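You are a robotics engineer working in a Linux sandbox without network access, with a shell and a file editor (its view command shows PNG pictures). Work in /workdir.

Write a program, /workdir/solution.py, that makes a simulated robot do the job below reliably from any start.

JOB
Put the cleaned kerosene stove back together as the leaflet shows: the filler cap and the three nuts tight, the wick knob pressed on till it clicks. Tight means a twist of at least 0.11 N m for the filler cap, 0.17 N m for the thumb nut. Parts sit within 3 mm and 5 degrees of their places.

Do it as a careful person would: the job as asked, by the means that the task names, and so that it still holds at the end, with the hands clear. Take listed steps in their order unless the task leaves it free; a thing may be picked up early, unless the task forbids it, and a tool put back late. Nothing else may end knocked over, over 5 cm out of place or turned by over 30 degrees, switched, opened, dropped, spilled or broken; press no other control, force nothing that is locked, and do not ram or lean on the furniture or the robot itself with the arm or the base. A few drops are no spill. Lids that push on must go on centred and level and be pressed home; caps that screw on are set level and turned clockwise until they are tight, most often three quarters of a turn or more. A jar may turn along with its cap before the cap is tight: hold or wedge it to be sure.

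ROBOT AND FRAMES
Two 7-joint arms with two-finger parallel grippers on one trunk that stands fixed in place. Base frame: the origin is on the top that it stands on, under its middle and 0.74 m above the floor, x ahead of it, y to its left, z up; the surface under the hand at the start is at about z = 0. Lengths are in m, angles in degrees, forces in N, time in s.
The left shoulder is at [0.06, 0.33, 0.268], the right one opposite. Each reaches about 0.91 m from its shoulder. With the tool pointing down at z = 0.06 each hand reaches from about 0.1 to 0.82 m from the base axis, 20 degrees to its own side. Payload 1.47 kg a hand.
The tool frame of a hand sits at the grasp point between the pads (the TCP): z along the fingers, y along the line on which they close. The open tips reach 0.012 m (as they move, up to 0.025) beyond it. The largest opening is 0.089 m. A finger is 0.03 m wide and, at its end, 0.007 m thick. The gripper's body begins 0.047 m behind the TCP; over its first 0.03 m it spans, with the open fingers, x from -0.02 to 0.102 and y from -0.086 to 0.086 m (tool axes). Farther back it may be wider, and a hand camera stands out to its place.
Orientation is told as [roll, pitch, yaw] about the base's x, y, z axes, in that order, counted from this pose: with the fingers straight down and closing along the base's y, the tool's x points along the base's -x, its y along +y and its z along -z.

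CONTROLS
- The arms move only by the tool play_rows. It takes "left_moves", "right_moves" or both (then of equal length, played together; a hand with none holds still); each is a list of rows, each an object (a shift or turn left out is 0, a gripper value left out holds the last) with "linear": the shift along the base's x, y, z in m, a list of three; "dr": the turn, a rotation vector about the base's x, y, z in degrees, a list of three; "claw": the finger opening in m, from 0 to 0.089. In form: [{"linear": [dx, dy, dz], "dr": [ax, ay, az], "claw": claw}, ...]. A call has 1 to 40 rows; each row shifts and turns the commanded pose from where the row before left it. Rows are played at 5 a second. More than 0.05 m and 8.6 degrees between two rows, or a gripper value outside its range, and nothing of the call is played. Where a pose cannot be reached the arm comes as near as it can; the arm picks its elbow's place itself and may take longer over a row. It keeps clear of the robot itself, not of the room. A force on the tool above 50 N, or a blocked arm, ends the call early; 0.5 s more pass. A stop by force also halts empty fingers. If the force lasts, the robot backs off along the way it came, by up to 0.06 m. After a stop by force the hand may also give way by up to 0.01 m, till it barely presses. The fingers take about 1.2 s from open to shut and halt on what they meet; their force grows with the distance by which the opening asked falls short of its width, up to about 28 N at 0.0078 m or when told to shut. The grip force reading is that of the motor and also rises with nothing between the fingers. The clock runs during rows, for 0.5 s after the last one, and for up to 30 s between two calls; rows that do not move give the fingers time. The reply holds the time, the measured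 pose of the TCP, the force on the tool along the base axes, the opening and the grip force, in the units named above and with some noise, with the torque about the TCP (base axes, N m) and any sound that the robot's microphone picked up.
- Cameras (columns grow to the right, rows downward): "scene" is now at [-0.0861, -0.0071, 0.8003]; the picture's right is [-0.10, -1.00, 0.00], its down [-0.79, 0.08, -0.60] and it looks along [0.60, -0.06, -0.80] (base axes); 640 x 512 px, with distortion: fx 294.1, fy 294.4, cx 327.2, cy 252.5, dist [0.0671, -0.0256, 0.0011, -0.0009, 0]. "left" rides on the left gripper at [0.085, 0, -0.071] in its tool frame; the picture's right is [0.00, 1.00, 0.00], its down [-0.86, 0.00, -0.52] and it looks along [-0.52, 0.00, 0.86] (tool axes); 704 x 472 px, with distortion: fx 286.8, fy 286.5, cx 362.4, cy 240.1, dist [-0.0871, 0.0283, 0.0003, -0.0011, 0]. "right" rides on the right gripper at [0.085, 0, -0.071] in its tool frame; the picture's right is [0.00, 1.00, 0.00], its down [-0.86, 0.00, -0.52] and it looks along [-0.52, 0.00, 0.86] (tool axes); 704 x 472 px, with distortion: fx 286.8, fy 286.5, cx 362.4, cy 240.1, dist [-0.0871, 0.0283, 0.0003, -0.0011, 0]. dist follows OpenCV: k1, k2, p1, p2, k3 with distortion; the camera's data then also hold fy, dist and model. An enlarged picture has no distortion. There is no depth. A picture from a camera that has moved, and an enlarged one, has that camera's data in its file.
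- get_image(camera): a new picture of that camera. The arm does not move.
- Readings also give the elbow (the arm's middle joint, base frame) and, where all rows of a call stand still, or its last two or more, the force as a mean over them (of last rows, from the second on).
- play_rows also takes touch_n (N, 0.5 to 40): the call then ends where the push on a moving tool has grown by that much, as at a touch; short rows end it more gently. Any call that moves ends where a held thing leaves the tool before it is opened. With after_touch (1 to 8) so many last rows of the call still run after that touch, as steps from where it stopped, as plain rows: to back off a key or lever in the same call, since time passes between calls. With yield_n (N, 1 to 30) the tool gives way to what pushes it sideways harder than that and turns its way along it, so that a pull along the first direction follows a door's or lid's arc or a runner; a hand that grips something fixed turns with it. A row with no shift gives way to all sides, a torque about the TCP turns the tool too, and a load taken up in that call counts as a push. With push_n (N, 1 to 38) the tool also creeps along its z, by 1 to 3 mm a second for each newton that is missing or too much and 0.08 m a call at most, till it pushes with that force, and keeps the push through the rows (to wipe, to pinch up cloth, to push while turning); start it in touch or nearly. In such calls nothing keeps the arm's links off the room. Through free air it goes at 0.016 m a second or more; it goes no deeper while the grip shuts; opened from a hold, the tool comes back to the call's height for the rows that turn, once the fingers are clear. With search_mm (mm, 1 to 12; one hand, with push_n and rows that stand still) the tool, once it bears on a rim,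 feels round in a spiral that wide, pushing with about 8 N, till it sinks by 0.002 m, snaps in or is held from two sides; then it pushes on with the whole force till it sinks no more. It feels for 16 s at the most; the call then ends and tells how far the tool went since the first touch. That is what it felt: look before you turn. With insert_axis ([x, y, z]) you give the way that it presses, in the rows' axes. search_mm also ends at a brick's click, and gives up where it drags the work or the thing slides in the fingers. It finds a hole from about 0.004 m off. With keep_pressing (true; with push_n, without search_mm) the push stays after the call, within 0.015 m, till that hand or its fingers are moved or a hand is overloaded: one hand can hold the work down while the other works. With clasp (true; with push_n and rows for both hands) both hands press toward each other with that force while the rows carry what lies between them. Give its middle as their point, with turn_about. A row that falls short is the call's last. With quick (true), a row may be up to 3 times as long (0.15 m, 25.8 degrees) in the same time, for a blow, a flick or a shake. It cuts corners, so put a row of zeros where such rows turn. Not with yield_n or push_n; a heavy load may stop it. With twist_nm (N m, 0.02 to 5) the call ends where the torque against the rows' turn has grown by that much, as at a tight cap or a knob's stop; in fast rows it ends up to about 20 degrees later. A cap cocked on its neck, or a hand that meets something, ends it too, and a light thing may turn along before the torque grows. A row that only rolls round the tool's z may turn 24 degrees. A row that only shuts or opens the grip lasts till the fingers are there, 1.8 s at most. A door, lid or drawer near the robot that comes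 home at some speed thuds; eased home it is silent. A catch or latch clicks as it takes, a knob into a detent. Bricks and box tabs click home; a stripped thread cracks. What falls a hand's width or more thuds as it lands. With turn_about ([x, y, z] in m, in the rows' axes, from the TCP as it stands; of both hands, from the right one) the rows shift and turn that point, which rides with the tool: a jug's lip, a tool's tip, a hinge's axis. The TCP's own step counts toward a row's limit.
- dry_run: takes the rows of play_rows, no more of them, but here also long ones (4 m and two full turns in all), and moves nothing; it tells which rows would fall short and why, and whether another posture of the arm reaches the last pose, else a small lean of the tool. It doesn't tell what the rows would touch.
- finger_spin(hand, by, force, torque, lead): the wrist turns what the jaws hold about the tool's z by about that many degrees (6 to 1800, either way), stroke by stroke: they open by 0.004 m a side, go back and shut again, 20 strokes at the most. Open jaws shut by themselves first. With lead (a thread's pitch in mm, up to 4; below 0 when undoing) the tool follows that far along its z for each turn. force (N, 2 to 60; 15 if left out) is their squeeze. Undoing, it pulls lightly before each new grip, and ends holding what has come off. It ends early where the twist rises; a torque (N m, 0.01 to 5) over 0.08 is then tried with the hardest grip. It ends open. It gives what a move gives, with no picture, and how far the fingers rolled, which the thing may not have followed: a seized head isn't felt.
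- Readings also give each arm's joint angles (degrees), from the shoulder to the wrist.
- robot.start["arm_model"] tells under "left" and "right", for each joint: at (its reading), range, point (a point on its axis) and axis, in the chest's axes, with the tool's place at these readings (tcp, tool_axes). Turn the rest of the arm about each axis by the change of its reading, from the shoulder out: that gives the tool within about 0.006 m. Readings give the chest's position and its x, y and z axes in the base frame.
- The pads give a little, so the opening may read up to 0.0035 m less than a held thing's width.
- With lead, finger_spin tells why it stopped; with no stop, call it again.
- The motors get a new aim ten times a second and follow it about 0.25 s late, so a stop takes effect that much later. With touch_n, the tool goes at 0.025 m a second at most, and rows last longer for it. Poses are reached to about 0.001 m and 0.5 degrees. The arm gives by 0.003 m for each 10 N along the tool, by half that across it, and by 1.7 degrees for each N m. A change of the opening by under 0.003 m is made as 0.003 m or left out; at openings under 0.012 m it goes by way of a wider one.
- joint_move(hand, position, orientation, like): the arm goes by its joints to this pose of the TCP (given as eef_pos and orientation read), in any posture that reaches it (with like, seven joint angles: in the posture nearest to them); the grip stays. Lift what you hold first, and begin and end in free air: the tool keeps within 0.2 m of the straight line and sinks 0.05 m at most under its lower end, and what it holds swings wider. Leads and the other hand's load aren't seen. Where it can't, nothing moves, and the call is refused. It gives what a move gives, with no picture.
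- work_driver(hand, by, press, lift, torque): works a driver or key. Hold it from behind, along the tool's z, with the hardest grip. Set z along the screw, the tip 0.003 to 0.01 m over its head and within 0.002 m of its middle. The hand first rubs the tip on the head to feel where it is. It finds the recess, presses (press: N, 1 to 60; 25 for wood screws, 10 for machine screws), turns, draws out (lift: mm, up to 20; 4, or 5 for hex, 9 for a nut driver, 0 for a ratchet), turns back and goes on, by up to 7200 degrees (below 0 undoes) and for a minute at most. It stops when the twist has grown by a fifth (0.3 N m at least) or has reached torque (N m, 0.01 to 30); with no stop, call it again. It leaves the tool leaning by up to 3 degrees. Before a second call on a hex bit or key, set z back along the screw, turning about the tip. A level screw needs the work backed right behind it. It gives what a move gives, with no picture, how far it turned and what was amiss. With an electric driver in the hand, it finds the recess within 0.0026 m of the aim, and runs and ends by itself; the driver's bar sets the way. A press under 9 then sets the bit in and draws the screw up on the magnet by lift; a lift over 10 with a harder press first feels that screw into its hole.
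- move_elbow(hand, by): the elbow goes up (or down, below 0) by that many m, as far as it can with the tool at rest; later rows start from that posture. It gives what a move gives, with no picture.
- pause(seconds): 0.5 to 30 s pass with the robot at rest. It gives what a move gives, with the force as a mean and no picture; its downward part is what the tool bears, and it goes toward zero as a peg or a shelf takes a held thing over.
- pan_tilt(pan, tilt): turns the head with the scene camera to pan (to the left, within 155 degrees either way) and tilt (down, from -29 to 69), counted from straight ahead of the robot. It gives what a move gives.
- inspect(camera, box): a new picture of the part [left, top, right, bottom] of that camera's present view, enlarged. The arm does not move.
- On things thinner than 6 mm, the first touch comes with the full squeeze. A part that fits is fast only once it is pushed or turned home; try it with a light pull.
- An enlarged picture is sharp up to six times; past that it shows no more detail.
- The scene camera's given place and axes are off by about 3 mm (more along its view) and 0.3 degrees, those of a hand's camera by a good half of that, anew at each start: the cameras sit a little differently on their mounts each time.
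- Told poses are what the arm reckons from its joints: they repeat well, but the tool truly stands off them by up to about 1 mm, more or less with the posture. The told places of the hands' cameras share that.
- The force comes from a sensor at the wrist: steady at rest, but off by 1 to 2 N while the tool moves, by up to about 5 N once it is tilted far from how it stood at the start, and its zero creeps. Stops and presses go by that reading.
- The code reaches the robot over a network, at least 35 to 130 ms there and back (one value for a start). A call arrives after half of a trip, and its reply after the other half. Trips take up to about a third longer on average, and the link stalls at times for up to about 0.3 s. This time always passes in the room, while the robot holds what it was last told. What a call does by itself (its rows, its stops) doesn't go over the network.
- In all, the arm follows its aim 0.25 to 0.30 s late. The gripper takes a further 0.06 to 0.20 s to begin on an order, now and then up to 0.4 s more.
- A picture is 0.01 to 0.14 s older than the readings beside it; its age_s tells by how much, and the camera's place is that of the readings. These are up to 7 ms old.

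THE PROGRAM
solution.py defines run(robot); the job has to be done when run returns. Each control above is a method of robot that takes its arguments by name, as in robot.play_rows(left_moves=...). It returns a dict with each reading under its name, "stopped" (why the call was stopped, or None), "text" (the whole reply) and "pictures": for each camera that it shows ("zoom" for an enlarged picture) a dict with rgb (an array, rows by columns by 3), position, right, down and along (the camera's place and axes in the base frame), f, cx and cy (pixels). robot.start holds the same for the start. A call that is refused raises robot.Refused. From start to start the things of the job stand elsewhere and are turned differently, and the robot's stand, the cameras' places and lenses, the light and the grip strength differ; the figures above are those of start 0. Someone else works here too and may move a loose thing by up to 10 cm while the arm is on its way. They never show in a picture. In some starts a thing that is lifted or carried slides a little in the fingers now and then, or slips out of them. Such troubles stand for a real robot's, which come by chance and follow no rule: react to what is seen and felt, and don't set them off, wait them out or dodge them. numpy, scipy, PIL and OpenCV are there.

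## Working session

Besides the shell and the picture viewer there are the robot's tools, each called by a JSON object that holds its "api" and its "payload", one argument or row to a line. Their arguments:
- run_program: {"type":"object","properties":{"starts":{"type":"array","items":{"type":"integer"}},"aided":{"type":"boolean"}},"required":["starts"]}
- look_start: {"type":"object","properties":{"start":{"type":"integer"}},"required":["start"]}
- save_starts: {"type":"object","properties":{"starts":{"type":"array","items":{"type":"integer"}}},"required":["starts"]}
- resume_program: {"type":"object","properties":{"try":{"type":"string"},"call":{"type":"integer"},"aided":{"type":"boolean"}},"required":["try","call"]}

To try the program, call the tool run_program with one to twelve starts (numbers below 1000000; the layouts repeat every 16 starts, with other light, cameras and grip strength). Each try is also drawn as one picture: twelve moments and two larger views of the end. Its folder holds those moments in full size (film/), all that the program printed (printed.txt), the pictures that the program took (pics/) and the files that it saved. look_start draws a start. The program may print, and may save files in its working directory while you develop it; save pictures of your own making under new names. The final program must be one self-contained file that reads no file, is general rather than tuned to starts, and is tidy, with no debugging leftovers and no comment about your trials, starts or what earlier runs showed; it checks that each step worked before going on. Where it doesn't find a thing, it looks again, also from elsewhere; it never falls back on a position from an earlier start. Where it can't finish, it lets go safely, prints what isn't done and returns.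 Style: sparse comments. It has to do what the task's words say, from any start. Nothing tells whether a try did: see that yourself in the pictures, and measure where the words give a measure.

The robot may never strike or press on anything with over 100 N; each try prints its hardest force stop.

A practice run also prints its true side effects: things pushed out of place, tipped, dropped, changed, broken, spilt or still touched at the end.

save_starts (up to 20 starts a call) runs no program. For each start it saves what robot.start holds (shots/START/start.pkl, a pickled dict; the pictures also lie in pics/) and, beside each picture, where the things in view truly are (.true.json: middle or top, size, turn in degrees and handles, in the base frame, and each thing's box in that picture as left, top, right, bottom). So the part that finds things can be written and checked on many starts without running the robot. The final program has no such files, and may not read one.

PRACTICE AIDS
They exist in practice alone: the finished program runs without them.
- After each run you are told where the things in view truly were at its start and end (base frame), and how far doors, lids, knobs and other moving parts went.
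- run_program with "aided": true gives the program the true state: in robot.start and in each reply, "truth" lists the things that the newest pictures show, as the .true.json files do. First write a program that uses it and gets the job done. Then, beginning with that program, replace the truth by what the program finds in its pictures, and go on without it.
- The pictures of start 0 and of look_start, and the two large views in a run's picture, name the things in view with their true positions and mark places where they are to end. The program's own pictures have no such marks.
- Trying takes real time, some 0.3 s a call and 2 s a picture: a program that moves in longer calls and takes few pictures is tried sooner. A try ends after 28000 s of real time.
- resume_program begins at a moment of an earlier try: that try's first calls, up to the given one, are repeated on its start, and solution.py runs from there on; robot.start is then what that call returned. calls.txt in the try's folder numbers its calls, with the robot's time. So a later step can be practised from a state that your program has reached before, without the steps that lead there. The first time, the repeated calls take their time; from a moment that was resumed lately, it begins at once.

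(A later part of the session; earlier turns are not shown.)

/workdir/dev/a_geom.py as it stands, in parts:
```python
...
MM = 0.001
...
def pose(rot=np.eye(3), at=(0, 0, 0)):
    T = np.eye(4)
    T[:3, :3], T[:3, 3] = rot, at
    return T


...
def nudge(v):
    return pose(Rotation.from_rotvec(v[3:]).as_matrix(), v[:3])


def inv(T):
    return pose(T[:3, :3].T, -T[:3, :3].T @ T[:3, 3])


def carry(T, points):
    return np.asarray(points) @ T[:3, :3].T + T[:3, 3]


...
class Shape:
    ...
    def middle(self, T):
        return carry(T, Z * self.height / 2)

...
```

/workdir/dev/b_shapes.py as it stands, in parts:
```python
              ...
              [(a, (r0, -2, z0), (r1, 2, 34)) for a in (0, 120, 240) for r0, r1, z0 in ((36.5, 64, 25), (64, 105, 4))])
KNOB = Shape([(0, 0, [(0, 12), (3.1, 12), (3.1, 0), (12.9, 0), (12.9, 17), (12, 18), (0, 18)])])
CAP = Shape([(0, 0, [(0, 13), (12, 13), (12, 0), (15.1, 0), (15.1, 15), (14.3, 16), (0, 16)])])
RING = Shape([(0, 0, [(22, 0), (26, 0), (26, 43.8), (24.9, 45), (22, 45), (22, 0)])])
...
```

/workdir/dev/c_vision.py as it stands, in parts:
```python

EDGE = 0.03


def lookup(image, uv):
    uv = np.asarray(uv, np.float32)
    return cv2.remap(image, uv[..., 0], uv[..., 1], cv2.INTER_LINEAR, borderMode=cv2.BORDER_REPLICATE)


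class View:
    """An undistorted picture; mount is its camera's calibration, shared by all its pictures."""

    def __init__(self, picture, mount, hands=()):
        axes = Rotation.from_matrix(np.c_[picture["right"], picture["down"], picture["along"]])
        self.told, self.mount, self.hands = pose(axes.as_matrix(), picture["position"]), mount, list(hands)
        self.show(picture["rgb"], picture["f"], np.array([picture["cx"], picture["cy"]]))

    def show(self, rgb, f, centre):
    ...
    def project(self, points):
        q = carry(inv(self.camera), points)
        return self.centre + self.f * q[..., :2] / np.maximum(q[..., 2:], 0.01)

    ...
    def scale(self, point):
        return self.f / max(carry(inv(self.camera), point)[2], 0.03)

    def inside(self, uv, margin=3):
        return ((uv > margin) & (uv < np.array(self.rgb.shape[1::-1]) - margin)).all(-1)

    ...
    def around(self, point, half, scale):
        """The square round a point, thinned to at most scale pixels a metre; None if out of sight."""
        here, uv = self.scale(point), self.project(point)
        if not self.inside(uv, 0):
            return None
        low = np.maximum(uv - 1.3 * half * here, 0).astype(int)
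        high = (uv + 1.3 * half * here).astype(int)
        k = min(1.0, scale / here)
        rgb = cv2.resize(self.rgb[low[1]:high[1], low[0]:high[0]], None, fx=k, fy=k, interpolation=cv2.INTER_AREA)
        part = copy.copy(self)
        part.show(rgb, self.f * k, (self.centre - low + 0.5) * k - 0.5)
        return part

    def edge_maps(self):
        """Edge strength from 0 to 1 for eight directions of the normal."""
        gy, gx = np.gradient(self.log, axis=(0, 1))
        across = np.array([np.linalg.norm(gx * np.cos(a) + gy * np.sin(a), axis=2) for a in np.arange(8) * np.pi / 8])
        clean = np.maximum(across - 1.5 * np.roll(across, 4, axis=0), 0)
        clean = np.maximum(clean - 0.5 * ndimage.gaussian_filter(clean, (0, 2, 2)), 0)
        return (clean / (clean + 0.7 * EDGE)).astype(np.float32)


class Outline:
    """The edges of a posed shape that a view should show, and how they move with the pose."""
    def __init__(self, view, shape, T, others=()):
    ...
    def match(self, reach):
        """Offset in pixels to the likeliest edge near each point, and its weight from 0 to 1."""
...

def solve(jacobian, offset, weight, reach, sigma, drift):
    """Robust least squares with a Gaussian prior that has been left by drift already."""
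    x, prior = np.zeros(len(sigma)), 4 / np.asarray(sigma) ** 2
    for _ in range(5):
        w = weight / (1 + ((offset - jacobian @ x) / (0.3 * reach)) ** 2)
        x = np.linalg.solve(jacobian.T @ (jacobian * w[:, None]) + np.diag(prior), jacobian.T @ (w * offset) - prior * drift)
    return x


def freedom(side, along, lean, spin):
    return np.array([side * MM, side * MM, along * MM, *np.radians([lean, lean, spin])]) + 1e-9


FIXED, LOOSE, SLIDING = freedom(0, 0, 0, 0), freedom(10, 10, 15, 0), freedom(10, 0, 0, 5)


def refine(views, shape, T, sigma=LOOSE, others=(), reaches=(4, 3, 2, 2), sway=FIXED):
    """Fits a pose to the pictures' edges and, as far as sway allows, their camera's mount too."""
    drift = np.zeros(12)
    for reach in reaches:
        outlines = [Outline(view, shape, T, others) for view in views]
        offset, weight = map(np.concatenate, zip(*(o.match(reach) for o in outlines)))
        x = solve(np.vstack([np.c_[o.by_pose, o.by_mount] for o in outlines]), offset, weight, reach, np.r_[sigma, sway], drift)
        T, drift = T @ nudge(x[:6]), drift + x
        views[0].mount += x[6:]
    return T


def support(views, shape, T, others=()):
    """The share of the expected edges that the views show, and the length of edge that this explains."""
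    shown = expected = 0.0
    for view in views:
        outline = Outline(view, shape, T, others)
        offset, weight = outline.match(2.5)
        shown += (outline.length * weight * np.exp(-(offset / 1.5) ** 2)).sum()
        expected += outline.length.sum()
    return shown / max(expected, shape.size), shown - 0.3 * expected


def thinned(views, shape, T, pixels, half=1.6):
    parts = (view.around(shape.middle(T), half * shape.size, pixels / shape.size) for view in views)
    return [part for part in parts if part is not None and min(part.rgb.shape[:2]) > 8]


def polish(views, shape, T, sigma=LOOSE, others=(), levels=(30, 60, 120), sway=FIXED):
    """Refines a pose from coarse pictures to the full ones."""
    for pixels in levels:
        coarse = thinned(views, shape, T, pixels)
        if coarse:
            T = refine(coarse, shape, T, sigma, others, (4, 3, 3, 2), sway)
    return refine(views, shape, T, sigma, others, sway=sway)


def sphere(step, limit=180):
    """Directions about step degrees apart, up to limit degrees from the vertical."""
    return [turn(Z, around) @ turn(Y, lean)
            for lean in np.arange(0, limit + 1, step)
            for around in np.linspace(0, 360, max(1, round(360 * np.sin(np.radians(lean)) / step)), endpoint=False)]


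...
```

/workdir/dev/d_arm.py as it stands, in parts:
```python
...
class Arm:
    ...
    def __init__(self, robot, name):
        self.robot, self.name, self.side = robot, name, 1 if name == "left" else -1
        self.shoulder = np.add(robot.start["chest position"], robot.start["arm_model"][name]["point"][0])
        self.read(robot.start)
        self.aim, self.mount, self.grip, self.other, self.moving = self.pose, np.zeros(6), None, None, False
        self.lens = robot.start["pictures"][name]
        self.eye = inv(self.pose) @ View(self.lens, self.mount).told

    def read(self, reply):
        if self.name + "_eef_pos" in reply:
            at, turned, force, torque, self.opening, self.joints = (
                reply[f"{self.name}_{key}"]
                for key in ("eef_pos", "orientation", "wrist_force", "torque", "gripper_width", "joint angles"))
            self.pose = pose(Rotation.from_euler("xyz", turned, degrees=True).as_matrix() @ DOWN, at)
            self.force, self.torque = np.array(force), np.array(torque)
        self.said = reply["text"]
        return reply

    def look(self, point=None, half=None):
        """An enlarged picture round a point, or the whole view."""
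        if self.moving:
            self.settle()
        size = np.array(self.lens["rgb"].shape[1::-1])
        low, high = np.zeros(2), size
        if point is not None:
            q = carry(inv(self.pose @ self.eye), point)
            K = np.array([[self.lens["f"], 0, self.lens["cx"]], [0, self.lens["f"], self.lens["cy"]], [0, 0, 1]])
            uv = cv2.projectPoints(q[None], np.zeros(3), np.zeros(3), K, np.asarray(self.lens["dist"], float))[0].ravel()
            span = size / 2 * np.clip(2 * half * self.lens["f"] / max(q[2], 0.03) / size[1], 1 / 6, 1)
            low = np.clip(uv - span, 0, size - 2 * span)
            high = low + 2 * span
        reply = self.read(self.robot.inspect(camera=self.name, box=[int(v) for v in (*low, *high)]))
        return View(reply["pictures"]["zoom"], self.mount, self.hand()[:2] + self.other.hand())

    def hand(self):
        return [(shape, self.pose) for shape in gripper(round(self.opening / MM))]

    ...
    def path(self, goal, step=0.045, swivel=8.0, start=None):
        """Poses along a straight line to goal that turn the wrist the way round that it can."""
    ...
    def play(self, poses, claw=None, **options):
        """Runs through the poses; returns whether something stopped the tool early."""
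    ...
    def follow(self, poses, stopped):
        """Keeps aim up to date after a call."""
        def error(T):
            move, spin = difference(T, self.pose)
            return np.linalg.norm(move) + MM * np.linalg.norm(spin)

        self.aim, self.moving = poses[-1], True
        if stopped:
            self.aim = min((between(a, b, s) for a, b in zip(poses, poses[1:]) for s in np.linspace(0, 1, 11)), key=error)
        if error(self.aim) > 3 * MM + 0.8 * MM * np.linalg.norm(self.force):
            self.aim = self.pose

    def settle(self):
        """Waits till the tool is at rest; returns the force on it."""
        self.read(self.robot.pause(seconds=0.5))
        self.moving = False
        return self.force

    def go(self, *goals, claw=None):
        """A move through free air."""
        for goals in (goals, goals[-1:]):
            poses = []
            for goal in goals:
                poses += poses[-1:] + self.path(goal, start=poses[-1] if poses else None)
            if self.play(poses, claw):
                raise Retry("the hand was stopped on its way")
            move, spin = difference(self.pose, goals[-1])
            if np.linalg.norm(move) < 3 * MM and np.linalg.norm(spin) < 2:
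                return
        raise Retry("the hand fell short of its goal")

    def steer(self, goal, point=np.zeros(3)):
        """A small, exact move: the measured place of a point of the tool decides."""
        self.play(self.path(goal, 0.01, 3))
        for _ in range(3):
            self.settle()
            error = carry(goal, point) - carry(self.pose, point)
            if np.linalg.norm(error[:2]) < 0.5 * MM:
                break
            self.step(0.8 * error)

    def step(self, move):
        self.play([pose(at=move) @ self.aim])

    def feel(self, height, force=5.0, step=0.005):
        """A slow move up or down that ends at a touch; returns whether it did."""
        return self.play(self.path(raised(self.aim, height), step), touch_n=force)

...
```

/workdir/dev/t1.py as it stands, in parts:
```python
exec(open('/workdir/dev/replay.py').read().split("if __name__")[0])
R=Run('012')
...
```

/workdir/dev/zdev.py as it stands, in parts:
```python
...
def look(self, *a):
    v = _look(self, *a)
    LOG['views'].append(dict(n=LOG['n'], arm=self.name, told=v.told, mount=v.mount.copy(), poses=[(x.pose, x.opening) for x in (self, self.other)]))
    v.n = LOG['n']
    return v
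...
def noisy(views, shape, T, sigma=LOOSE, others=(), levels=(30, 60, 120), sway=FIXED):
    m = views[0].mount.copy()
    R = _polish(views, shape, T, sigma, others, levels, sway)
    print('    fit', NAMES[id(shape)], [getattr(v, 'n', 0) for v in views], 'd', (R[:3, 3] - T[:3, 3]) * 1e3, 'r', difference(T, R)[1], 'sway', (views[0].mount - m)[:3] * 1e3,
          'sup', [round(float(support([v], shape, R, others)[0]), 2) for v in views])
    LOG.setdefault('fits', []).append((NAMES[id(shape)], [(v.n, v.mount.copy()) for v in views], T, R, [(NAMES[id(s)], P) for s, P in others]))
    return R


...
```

```bash
cd /workdir/dev; python3 - <<'E'
s=open('b_shapes.py').read()
s=s.replace("(12.9, 0), (12.9, 17), (12, 18), (0, 18)","(12.7, 0), (12.7, 17.7), (0, 17.7)").replace("(15.1, 0), (15.1, 15), (14.3, 16), (0, 16)","(15.2, 0), (15.2, 15.7), (0, 15.7)")
open('b_shapes.py','w').write(s)

s=open('c_vision.py').read()
a=s.index('def solve('); b=s.index('def sphere(')
s=s[:a]+'''def freedom(side, along, lean, spin):
    """Standard deviations of a pose: mm across and along its axis, degrees of lean and spin."""
    return np.array([side * MM, side * MM, along * MM, *np.radians([lean, lean, spin])]) + 1e-9


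FIXED, LOOSE, SLIDING = freedom(0, 0, 0, 0), freedom(10, 10, 15, 0), freedom(10, 0, 0, 5)


def thinned(views, shape, T, pixels, half=1.6):
    parts = (view.around(shape.middle(T), half * shape.size, pixels / shape.size) for view in views)
    return [part for part in parts if part is not None and min(part.rgb.shape[:2]) > 8]


def polish(views, shape, T, sigma=LOOSE, others=(), coarsest=28, sway=FIXED):
    """Fits a pose to the edges, from coarse pictures to fine ones; and the camera's mount, as far as sway allows."""
    drift, prior, finest = np.zeros(12), np.r_[sigma, sway] ** -2, shape.size * FINEST
    for pixels in np.geomspace(coarsest, finest, 1 + int(np.log2(finest / coarsest) + 0.5)):
        scaled = thinned(views, shape, T, pixels)
        for reach in (4, 3, 2) if scaled else ():
            rows, offsets, weights = [], [], []
            for view in scaled:
                outline = Outline(view, shape, T, others)
                offset, weight = outline.match(reach)
                noise = np.hypot(0.4, 0.2 * MM * view.scale(shape.middle(T)))
                rows.append(np.c_[outline.by_pose, outline.by_mount])
                offsets.append(offset)
                weights.append(weight * 40 / max(len(weight), 100) / noise ** 2)
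            J, offset, weight, x = np.vstack(rows), np.concatenate(offsets), np.concatenate(weights), np.zeros(12)
            for _ in range(5):
                w = weight / (1 + ((offset - J @ x) / (0.3 * reach)) ** 2)
                x = np.linalg.solve(J.T @ (J * w[:, None]) + np.diag(prior), J.T @ (w * offset) - prior * drift)
            T, drift = T @ nudge(x[:6]), drift + x
            views[0].mount += x[6:]
    return T


def support(views, shape, T, others=()):
    """The share of the expected edges that the views show, and the length of edge that this explains."""
    shown = expected = 0.0
    for view in thinned(views, shape, T, shape.size * FINEST):
        outline = Outline(view, shape, T, others)
        offset, weight = outline.match(2.5)
        shown += (outline.length * weight * np.exp(-(offset / 1.5) ** 2)).sum()
        expected += outline.length.sum()
    return shown / max(expected, shape.size), shown - 0.3 * expected


'''+s[b:]
s=s.replace("EDGE = 0.03\n","EDGE = 0.03\nFINEST = 4 / MM\n")
s=s.replace('''        here, uv = self.scale(point), self.project(point)
        if not self.inside(uv, 0):
            return None
        low = np.maximum(uv - 1.3 * half * here, 0).astype(int)
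        high = (uv + 1.3 * half * here).astype(int)
        k = min(1.0, scale / here)
''','''        here, uv = self.scale(point), self.project(point)
        low, high = np.clip(uv + np.c_[[-1.4, 1.4]] * half * here, 0, self.rgb.shape[1::-1]).astype(int)
        k = min(1.0, scale / here)
        if min(high - low) * k < 9:
            return None
''')
s=s.replace("if part is not None and min(part.rgb.shape[:2]) > 8]","if part is not None]")
s=s.replace('''    def edge_maps(self):''','''    def tint(self, name, points):
        """How well the colour seen at each point fits a tint, from 0 to 1; colours count from that of the table."""
        r, g, b = np.moveaxis(lookup(self.log, self.project(points).reshape(-1, points.shape[-2], 2)) - self.table, -1, 0)
        return np.clip(0.5 + TINTS[name]((r + g + b) / 3, r - g, b - g), 0, 1).reshape(points.shape[:-1])

    def edge_maps(self):''')
s=s.replace('''def lookup(''','''def least(*values):
    return np.minimum.reduce(values)


TINTS = {"teal": lambda light, red, blue: (-red - 0.4) * 5,
         "red": lambda light, red, blue: (red - 0.5) * 5,
         "brass": lambda light, red, blue: least(-blue - 0.3, 0.5 * -blue - red - 0.08) * 6,
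         "dark": lambda light, red, blue: least((-light - 0.55) * 3, (red + 0.4) * 5, (blue + 0.1) * 6),
         "grey": lambda light, red, blue: least(blue - 0.1, red + 0.4, 0.2 - red) * 8,
         "cream": lambda light, red, blue: least(blue - 0.02, 0.3 - blue, red + 0.3, light / 2 + 0.3) * 10,
         "wood": lambda light, red, blue: least(0.18 - red, red + 0.2, blue + 0.28, 0.2 - blue, light / 2 + 0.4) * 10}


def lookup(''',1)
s=s.replace("def __init__(self, picture, mount, hands=()):","def __init__(self, picture, mount, hands=(), table=None):").replace("mount, list(hands)\n","mount, list(hands)\n        self.table = table\n")
open('c_vision.py','w').write(s)

s=open('d_arm.py').read()
s=s.replace('''        self.aim, self.mount, self.grip, self.other, self.moving = self.pose, np.zeros(6), None, None, False
''','''        self.aim, self.mount, self.moving = self.pose, np.zeros(6), False
        self.grip = self.other = self.table = None
''')
s=s.replace('''        return View(reply["pictures"]["zoom"], self.mount, self.hand()[:2] + self.other.hand())
''','''        view = View(reply["pictures"]["zoom"], self.mount, table=self.table)
        self.pose = view.told @ inv(self.eye)
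        view.hands = self.hand()[:2] + self.other.hand()
        return view
''')
s=s.replace("self.aim, self.moving = poses[-1], True","self.aim, self.moving = poses[-1], bool(stopped) or len(poses) < 3 or poses[-3] is not poses[-1]")
s=s.replace('''            if self.play(poses, claw):
                raise''','''            if self.play(poses + poses[-1:] * 2, claw):
                raise''')
s=s.replace('''        self.read(self.robot.pause(seconds=0.5))
        self.moving = False
''','''        if self.moving:
            self.play([self.aim] * 2)
''')
s=s.replace('''        if self.moving:
            self.settle()
        size''','''        self.settle()
        size''')
a=s.index('    def steer('); b=s.index('    def feel(')
s=s[:a]+'''    def steer(self, goal, point=np.zeros(3)):
        """A small, exact move: the measured place of a point of the tool decides."""
        poses = self.path(goal, 0.01, 3)
        self.play(poses + poses[-1:] * 2)
        for _ in range(2):
            error = carry(goal, point) - carry(self.pose, point)
            if np.linalg.norm(error[:2]) > 0.6 * MM:
                self.step(0.7 * error)

    def step(self, move):
        self.play([pose(at=move) @ self.aim] * 3)

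'''+s[b:]
s=s.replace('''        self.said = reply["text"]
''','''        self.heard = " ".join(re.findall(r"heard: (.*)", reply["text"]))
''')
open('d_arm.py','w').write(s)

s=open('zdev.py').read()
s=s.replace("others=(), levels=(30, 60, 120), sway=FIXED):","others=(), coarsest=28, sway=FIXED):").replace("others, levels, sway)","others, coarsest, sway)")
s=s.replace("mount=v.mount.copy(), poses","mount=v.mount.copy(), table=self.table, poses")
open('zdev.py','w').write(s)
s=open('replay.py').read()
s=s.replace("v.n=n;","v.n=n; v.table=m.get('table');")
open('replay.py','w').write(s)
E
cat > t2.py <<'E'
exec(open('/workdir/dev/replay.py').read().split("if __name__")[0])
import json
ims=[]
cols=dict(teal=(0,160,160),red=(255,0,0),brass=(255,200,0),grey=(150,150,150),dark=(60,0,120),cream=(255,255,255))
for s,c in [(0,'left'),(1,'right'),(2,'left'),(3,'right'),(5,'left'),(6,'right'),(7,'left'),(9,'right'),(11,'left'),(13,'right'),(17,'left'),(35,'right')]:
    d=pickle.load(open(f'/workdir/shots/{s}/start.pkl','rb'))['pictures'][c]
    v=View(d,np.zeros(6))
    g=np.stack(np.meshgrid(np.arange(0.3,0.7,0.004),np.arange(-0.5,0.5,0.004),[0],indexing='ij'),-1)[:,:,0]
    uv=v.project(g); col=lookup(v.log,uv)[v.inside(uv)]
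    r,gg,b=col.T; ok=(r-gg>0.03)&(r-gg<0.3)&(gg-b>0.1)
    top=col[ok][col[ok].mean(1)>np.percentile(col[ok].mean(1),40)]
    tab=np.median(top,0); print(s,c,np.exp(tab).round()-25,(tab[0]-tab[1]).round(2),(tab[2]-tab[1]).round(2))
    r,gg,b=np.moveaxis(v.log-tab,-1,0)
    im=np.zeros_like(v.rgb); im[TINTS['wood']((r+gg+b)/3,r-gg,b-gg)>0]=(0,70,0)
    for k in ('cream','grey','dark','teal','red','brass'):
        im[TINTS[k]((r+gg+b)/3,r-gg,b-gg)>0]=cols[k]
    ims+=[v.rgb[:300,50:654],im[:300,50:654]]
m=np.vstack([np.hstack(ims[i:i+4]) for i in range(0,len(ims),4)])
cv2.imwrite('/workdir/pics/a.png',cv2.resize(m,None,fx=.75,fy=.75,interpolation=cv2.INTER_AREA)[...,::-1])
E
python3 t2.py
```

```text
0 left [187. 175. 145.] 0.06 -0.16
1 right [163. 150. 126.] 0.07 -0.15
2 left [185. 171. 146.] 0.07 -0.14
3 right [184. 174. 148.] 0.05 -0.14
5 left [184. 163. 132.] 0.11 -0.18
6 right [187. 168. 138.] 0.1 -0.17
7 left [209. 197. 163.] 0.05 -0.17
9 right [219. 200. 168.] 0.08 -0.15
11 left [190. 176. 141.] 0.07 -0.19
13 right [172. 152. 117.] 0.11 -0.22
17 left [211. 192. 157.] 0.09 -0.17
35 right [150. 139. 118.] 0.06 -0.14
```

```bash
cd /workdir/dev; ls -la; wc -l *.py; cat build.sh; cat a_geom.py b_shapes.py
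```

```text
total 148
drwxr-xr-x 2 agent agent  4096 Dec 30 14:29 .
drwxr-xr-x 8 agent agent  4096 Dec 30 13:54 ..
-rw-r--r-- 1 agent agent  6268 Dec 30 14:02 a_geom.py
-rw-r--r-- 1 agent agent  3076 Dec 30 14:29 b_shapes.py
-rw-r--r-- 1 agent agent  2458 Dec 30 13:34 base.py
-rwxr-xr-x 1 agent agent   199 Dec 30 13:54 build.sh
-rw-r--r-- 1 agent agent 11106 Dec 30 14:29 c_vision.py
-rw-r--r-- 1 agent agent   612 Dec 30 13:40 collect.py
-rw-r--r-- 1 agent agent  8354 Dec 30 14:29 d_arm.py
-rw-r--r-- 1 agent agent  4340 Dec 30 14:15 e_plan.py
-rw-r--r-- 1 agent agent  4959 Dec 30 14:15 f_scene.py
-rw-r--r-- 1 agent agent  7771 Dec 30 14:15 g_job.py
-rw-r--r-- 1 agent agent  3492 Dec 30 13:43 lib.py
-rw-r--r-- 1 agent agent  1813 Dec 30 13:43 m1.py
-rw-r--r-- 1 agent agent  2739 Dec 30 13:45 m2.py
-rw-r--r-- 1 agent agent   929 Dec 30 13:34 mont.py
-rw-r--r-- 1 agent agent  1750 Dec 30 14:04 offline.py
-rwxr-xr-x 1 agent agent   497 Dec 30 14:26 pp.sh
-rw-r--r-- 1 agent agent  1662 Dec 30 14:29 replay.py
-rw-r--r-- 1 agent agent  1119 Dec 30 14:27 t1.py
-rw-r--r-- 1 agent agent  1307 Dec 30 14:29 t2.py
-rw-r--r-- 1 agent agent  1172 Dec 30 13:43 tank.pkl
-rw-r--r-- 1 agent agent   498 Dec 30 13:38 tri.py
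-rw-r--r-- 1 agent agent   288 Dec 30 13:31 truth.py
-rw-r--r-- 1 agent agent  2560 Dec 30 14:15 zaid.py
-rw-r--r-- 1 agent agent   982 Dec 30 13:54 zcollect.py
-rw-r--r-- 1 agent agent  2342 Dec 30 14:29 zdev.py
-rw-r--r-- 1 agent agent  1402 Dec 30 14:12 zexp.py
-rw-r--r-- 1 agent agent    19 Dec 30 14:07 zsteps.py
  165 a_geom.py
   55 b_shapes.py
   50 base.py
  218 c_vision.py
   15 collect.py
  179 d_arm.py
   81 e_plan.py
   91 f_scene.py
  160 g_job.py
   61 lib.py
   23 m1.py
   37 m2.py
   22 mont.py
   33 offline.py
   31 replay.py
   26 t1.py
   19 t2.py
   10 tri.py
    7 truth.py
   56 zaid.py
   24 zcollect.py
   49 zdev.py
   42 zexp.py
    2 zsteps.py
 1456 total
#!/bin/bash
# build.sh [extra files...]: concatenates the sources into solution.py
cd /workdir/dev; cat [a-y]_*.py "$@" > ../solution.py; python3 -m py_compile ../solution.py && wc -l ../solution.py
"""Reassembles the kerosene stove in the leaflet's order."""
import copy
import functools
import itertools
import re

import cv2
import numpy as np
from scipy import ndimage
from scipy.spatial.transform import Rotation

MM = 0.001
X, Y, Z = np.eye(3)
DOWN = np.diag([-1.0, 1.0, -1.0])


def unit(v):
    return v / (np.linalg.norm(v, axis=-1, keepdims=True) + 1e-12)


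def pose(rot=np.eye(3), at=(0, 0, 0)):
    T = np.eye(4)
    T[:3, :3], T[:3, 3] = rot, at
    return T


def shift(x=0.0, y=0.0, z=0.0):
    return pose(at=(x, y, z))


def turn(axis, degrees):
    return Rotation.from_rotvec(np.asarray(axis, float) * np.radians(degrees)).as_matrix()


def spun(degrees):
    return pose(turn(Z, degrees))


def raised(T, height):
    return shift(z=height) @ T


def nudge(v):
    return pose(Rotation.from_rotvec(v[3:]).as_matrix(), v[:3])


def inv(T):
    return pose(T[:3, :3].T, -T[:3, :3].T @ T[:3, 3])


def carry(T, points):
    return np.asarray(points) @ T[:3, :3].T + T[:3, 3]


def angle(a, b):
    return np.degrees(np.arccos(np.clip(unit(a) @ unit(b), -1, 1)))


def swing(a, b):
    """Smallest rotation that takes direction a to direction b."""
    axis = np.cross(a, b)
    if np.linalg.norm(axis) < 1e-9:
        axis = np.cross(a, X if abs(a[0]) < 0.9 else Y)
    return turn(unit(axis), angle(a, b))


def heading(degrees):
    return turn(Z, degrees) @ X


def bearing(v):
    return np.degrees(np.arctan2(v[1], v[0]))


def tilt(T):
    return angle(T[:3, 2], Z)


def gap(a, b):
    return float(np.hypot(*(a[:2] - b[:2])))


class Shape:
    """Turned profiles (x, y, [(r, z), ...]) and boxes (yaw, low, high), given in mm."""

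    def __init__(self, turned=(), boxes=()):
        self.cones, self.skins, points, along = [], {}, [], []
        for x, y, profile in turned:
            centre, profile = np.array([x, y]) * MM, np.array(profile, float) * MM
            self.cones += [(*centre, *a, *(b - a)) for a, b in zip(profile, profile[1:])]
            for r, z in dict.fromkeys(map(tuple, profile[profile[:, 0] > 0])):
                a = np.linspace(0, 2 * np.pi, 96 if r > 0.04 else 48 if r > 0.005 else 16, endpoint=False)
                points.append(np.c_[centre + r * np.c_[np.cos(a), np.sin(a)], a * 0 + z])
                along.append(np.c_[-np.sin(a), np.cos(a), a * 0] * r * a[1])
        self.cones = np.array(self.cones).reshape(-1, 6)
        self.boxes = [(turn(Z, yaw), np.array(low) * MM, np.array(high) * MM) for yaw, low, high in boxes]
        for rot, low, high in self.boxes:
            for k, corner in np.ndindex(3, 4):
                pick = np.roll([0, corner % 2, corner // 2], k)
                steps = np.linspace(0.1, 0.9, 6)[:, None] * np.eye(3)[k]
                points.append((low + (pick + steps) * (high - low)) @ rot.T)
                along.append(np.tile(rot[:, k] * (high - low)[k] / 6, (6, 1)))
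        self.points, self.along = np.vstack(points), np.vstack(along)
        self.radius, self.height = np.hypot(*self.points[:, :2].T).max(), self.points[:, 2].max()
        self.size = np.hypot(self.radius, self.height / 2)

    def middle(self, T):
        return carry(T, Z * self.height / 2)

    def posed(self, middle, rot):
        return pose(rot, middle) @ shift(z=-self.height / 2)

    def edges(self, eye):
        """Points and tangents of all rims, and of the walls' outlines as seen from eye."""
        walls = self.cones[(np.abs(self.cones[:, 5]) > 3.5 * MM) & (np.abs(self.cones[:, 4]) < 1e-6)]
        offset = eye[:2] - walls[:, :2]
        spread = np.arccos(np.minimum(walls[:, 2] / np.hypot(*offset.T), 1))
        a = np.arctan2(offset[:, 1], offset[:, 0])[:, None] + np.outer(spread, [-1, 1])
        sides = np.empty((len(walls), 2, 12, 3))
        sides[..., 0] = (walls[:, :1] + walls[:, 2:3] * np.cos(a))[..., None]
        sides[..., 1] = (walls[:, 1:2] + walls[:, 2:3] * np.sin(a))[..., None]
        sides[..., 2] = (walls[:, 3:4] + walls[:, 5:6] * np.linspace(0.08, 0.92, 12))[:, None]
        upward = np.outer(np.repeat(walls[:, 5] / 12, 24), Z)
        return np.vstack([self.points, sides.reshape(-1, 3)]), np.vstack([self.along, upward])

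    def hides(self, eye, points, slack=0.3 * MM):
        """Which of the points lie behind this shape as seen from eye."""
        ray = points - eye
        ray = np.where(np.abs(ray) < 1e-7, 1e-7, ray)
        end = 1 - slack / np.linalg.norm(ray, axis=1, keepdims=True)
        x, y, r, z, dr, dz = self.cones.T
        t0, dt = (z - eye[2]) / ray[:, 2:], dz / ray[:, 2:]
        ax, ay = eye[0] - x + ray[:, :1] * t0, eye[1] - y + ray[:, 1:2] * t0
        bx, by = ray[:, :1] * dt, ray[:, 1:2] * dt
        a, b, c = bx * bx + by * by - dr * dr + 1e-18, ax * bx + ay * by - r * dr, ax * ax + ay * ay - r * r
        square = b * b - a * c
        hidden = np.zeros(len(points), bool)
        for sign in (-1, 1):
            s = (-b + sign * np.sqrt(np.maximum(square, 0))) / a
            t = t0 + s * dt
            hidden |= ((square > 0) & (s >= 0) & (s <= 1) & (t > 0) & (t < end)).any(1)
        for rot, low, high in self.boxes:
            step = ray @ rot
            step = np.where(np.abs(step) < 1e-9, 1e-9, step)
            t = np.sort([(low - eye @ rot) / step, (high - eye @ rot) / step], axis=0)
            enter, leave = t[0].max(1), t[1].min(1)
            hidden |= (leave - enter > 1e-4) & (leave > 0) & (enter < end[:, 0])
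        return hidden

    def skin(self, spacing=2 * MM):
        """Points all over the surface."""
        def steps(length):
            return np.linspace(0, 1, int(np.ceil(length / spacing)) + 1)

        if spacing not in self.skins:
            points = []
            for x, y, r, z, dr, dz in self.cones:
                for s in steps(np.hypot(dr, dz)):
                    a = 2 * np.pi * steps(2 * np.pi * (r + s * dr))
                    points.append(np.c_[np.cos(a), np.sin(a), 0 * a] * (r + s * dr) + [x, y, z + s * dz])
            for rot, low, high in self.boxes:
                grid = np.stack(np.meshgrid(*map(steps, high - low)), -1).reshape(-1, 3)
                points.append((low + grid[((grid == 0) | (grid == 1)).any(1)] * (high - low)) @ rot.T)
            self.skins[spacing] = np.vstack(points)
        return self.skins[spacing]


def tube(inner, outer, height, beads=()):
    return [(inner, 0), *((outer, z) for z in (0, *beads, height)), (inner, height), (inner, 0)]


def peg(radius, foot, top, chamfer):
    return [(radius, foot), (radius, top - chamfer), (radius - chamfer, top), (0, top)]


def polar(radius, degrees):
    return radius * heading(degrees)[:2]


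RODS = [polar(88, a) for a in (60, 180, 300)]
NECK, SPINDLE = polar(84, 0), polar(84, 120)
TANK = Shape([(0, 0, [(110, 0), (110, 51.5), (103, 60), (0, 60)]),
              (0, 0, [(49.3, 60), (49.3, 65.2), (47.5, 67), (43.7, 67), (43.7, 60)]),
              (0, 0, peg(21.5, 60, 100, 2)), (0, 0, peg(16.35, 100, 108, 1.5)),
              (*NECK, [(11.4, 60), (11.4, 72), (10.3, 73.2), (8.9, 73.2), (0, 73.2)]),
              (*SPINDLE, [(7, 60), (7, 63.4), (0, 63.4)]), (*SPINDLE, peg(3, 63.4, 76, 1)),
              *((*rod, [(3, 60), (3, 172), (2.9, 172), (2.9, 185.6), (2, 187), (0, 187)]) for rod in RODS)])
PLATE = Shape([(0, 0, tube(56, 109.8, 4)), *((*rod, [(3.6, 4), (3.6, 3.9)]) for rod in RODS)],
              [(a, (r0, -2, z0), (r1, 2, 34)) for a in (0, 120, 240) for r0, r1, z0 in ((36.5, 64, 25), (64, 105, 4))])
KNOB = Shape([(0, 0, [(0, 12), (3.1, 12), (3.1, 0), (12.7, 0), (12.7, 17.7), (0, 17.7)])])
CAP = Shape([(0, 0, [(0, 13), (12, 13), (12, 0), (15.2, 0), (15.2, 15.7), (0, 15.7)])])
RING = Shape([(0, 0, [(22, 0), (26, 0), (26, 43.8), (24.9, 45), (22, 45), (22, 0)])])
GUIDE = Shape([(0, 0, tube(26.45, 30, 38))])
INNER = Shape([(0, 0, [(0, 66), (17, 66), (17, 0), (20, 0), (20, 67)]), (0, 0, [(20, 67), (23, 67), (23, 70), (0, 70)])])
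OUTER = Shape([(0, 0, tube(26.5, 30, 68))])
CHIMNEY = Shape([(0, 0, tube(49.7, 52.9, 106, (18, 88)))])
POST = Shape([(0, 0, tube(3.5, 8, 112))])
NUT = Shape([(0, 0, [(3.3, 0), (7.25, 0), (7.25, 4)]), (0, 0, [(7.25, 4), (12.5, 4), (12.5, 14), (3.3, 14), (3.3, 0)])])
LEAFLET = Shape(boxes=[(0, (-195, -212, 30 * k), (-15 * k, 212, 30 * k + 30)) for k in range(9)])


def finger_tip(opening):
    """How far the fingertips reach beyond the TCP at this opening."""
    return float(np.interp(opening / MM, [4, 20, 35, 55, 70, 89], [24.8, 25.3, 24.7, 22.5, 19.5, 12.4])) * MM


@functools.lru_cache(None)
def gripper(opening_mm):
    """The fingers, the body and the camera of a hand, in the tool's frame."""
    half, tip, wide = opening_mm / 2, finger_tip(opening_mm * MM) / MM, 65 + opening_mm / 4

    def pair(*blocks):
        return [(yaw, (-x, y0, z0), (x, y1, z1)) for yaw in (0, 180) for x, y0, y1, z0, z1 in blocks]

    fingers = pair((12.5, half, half + 7, tip - 2, tip), (15, half, half + 7, tip - 39, tip - 2),
                   (8, half + 7, half + 13, tip - 39, tip - 8), (13, half, half + 17, tip - 52, tip - 39))
    body = pair((14, half + 10, half + 38, tip - 66, tip - 48), (16, 40, wide, -110, tip - 64), (20, 0, 55, -90, -47),
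                (37, 0, 55, -160, -90), (48, 0, 48, -300, -160))
    camera = [(0, (20, -25, -105), (102, 25, -58)), (0, (-58, -18, -130), (-35, 18, -85))]
    return Shape(boxes=fingers), Shape(boxes=body), Shape(boxes=camera)
```

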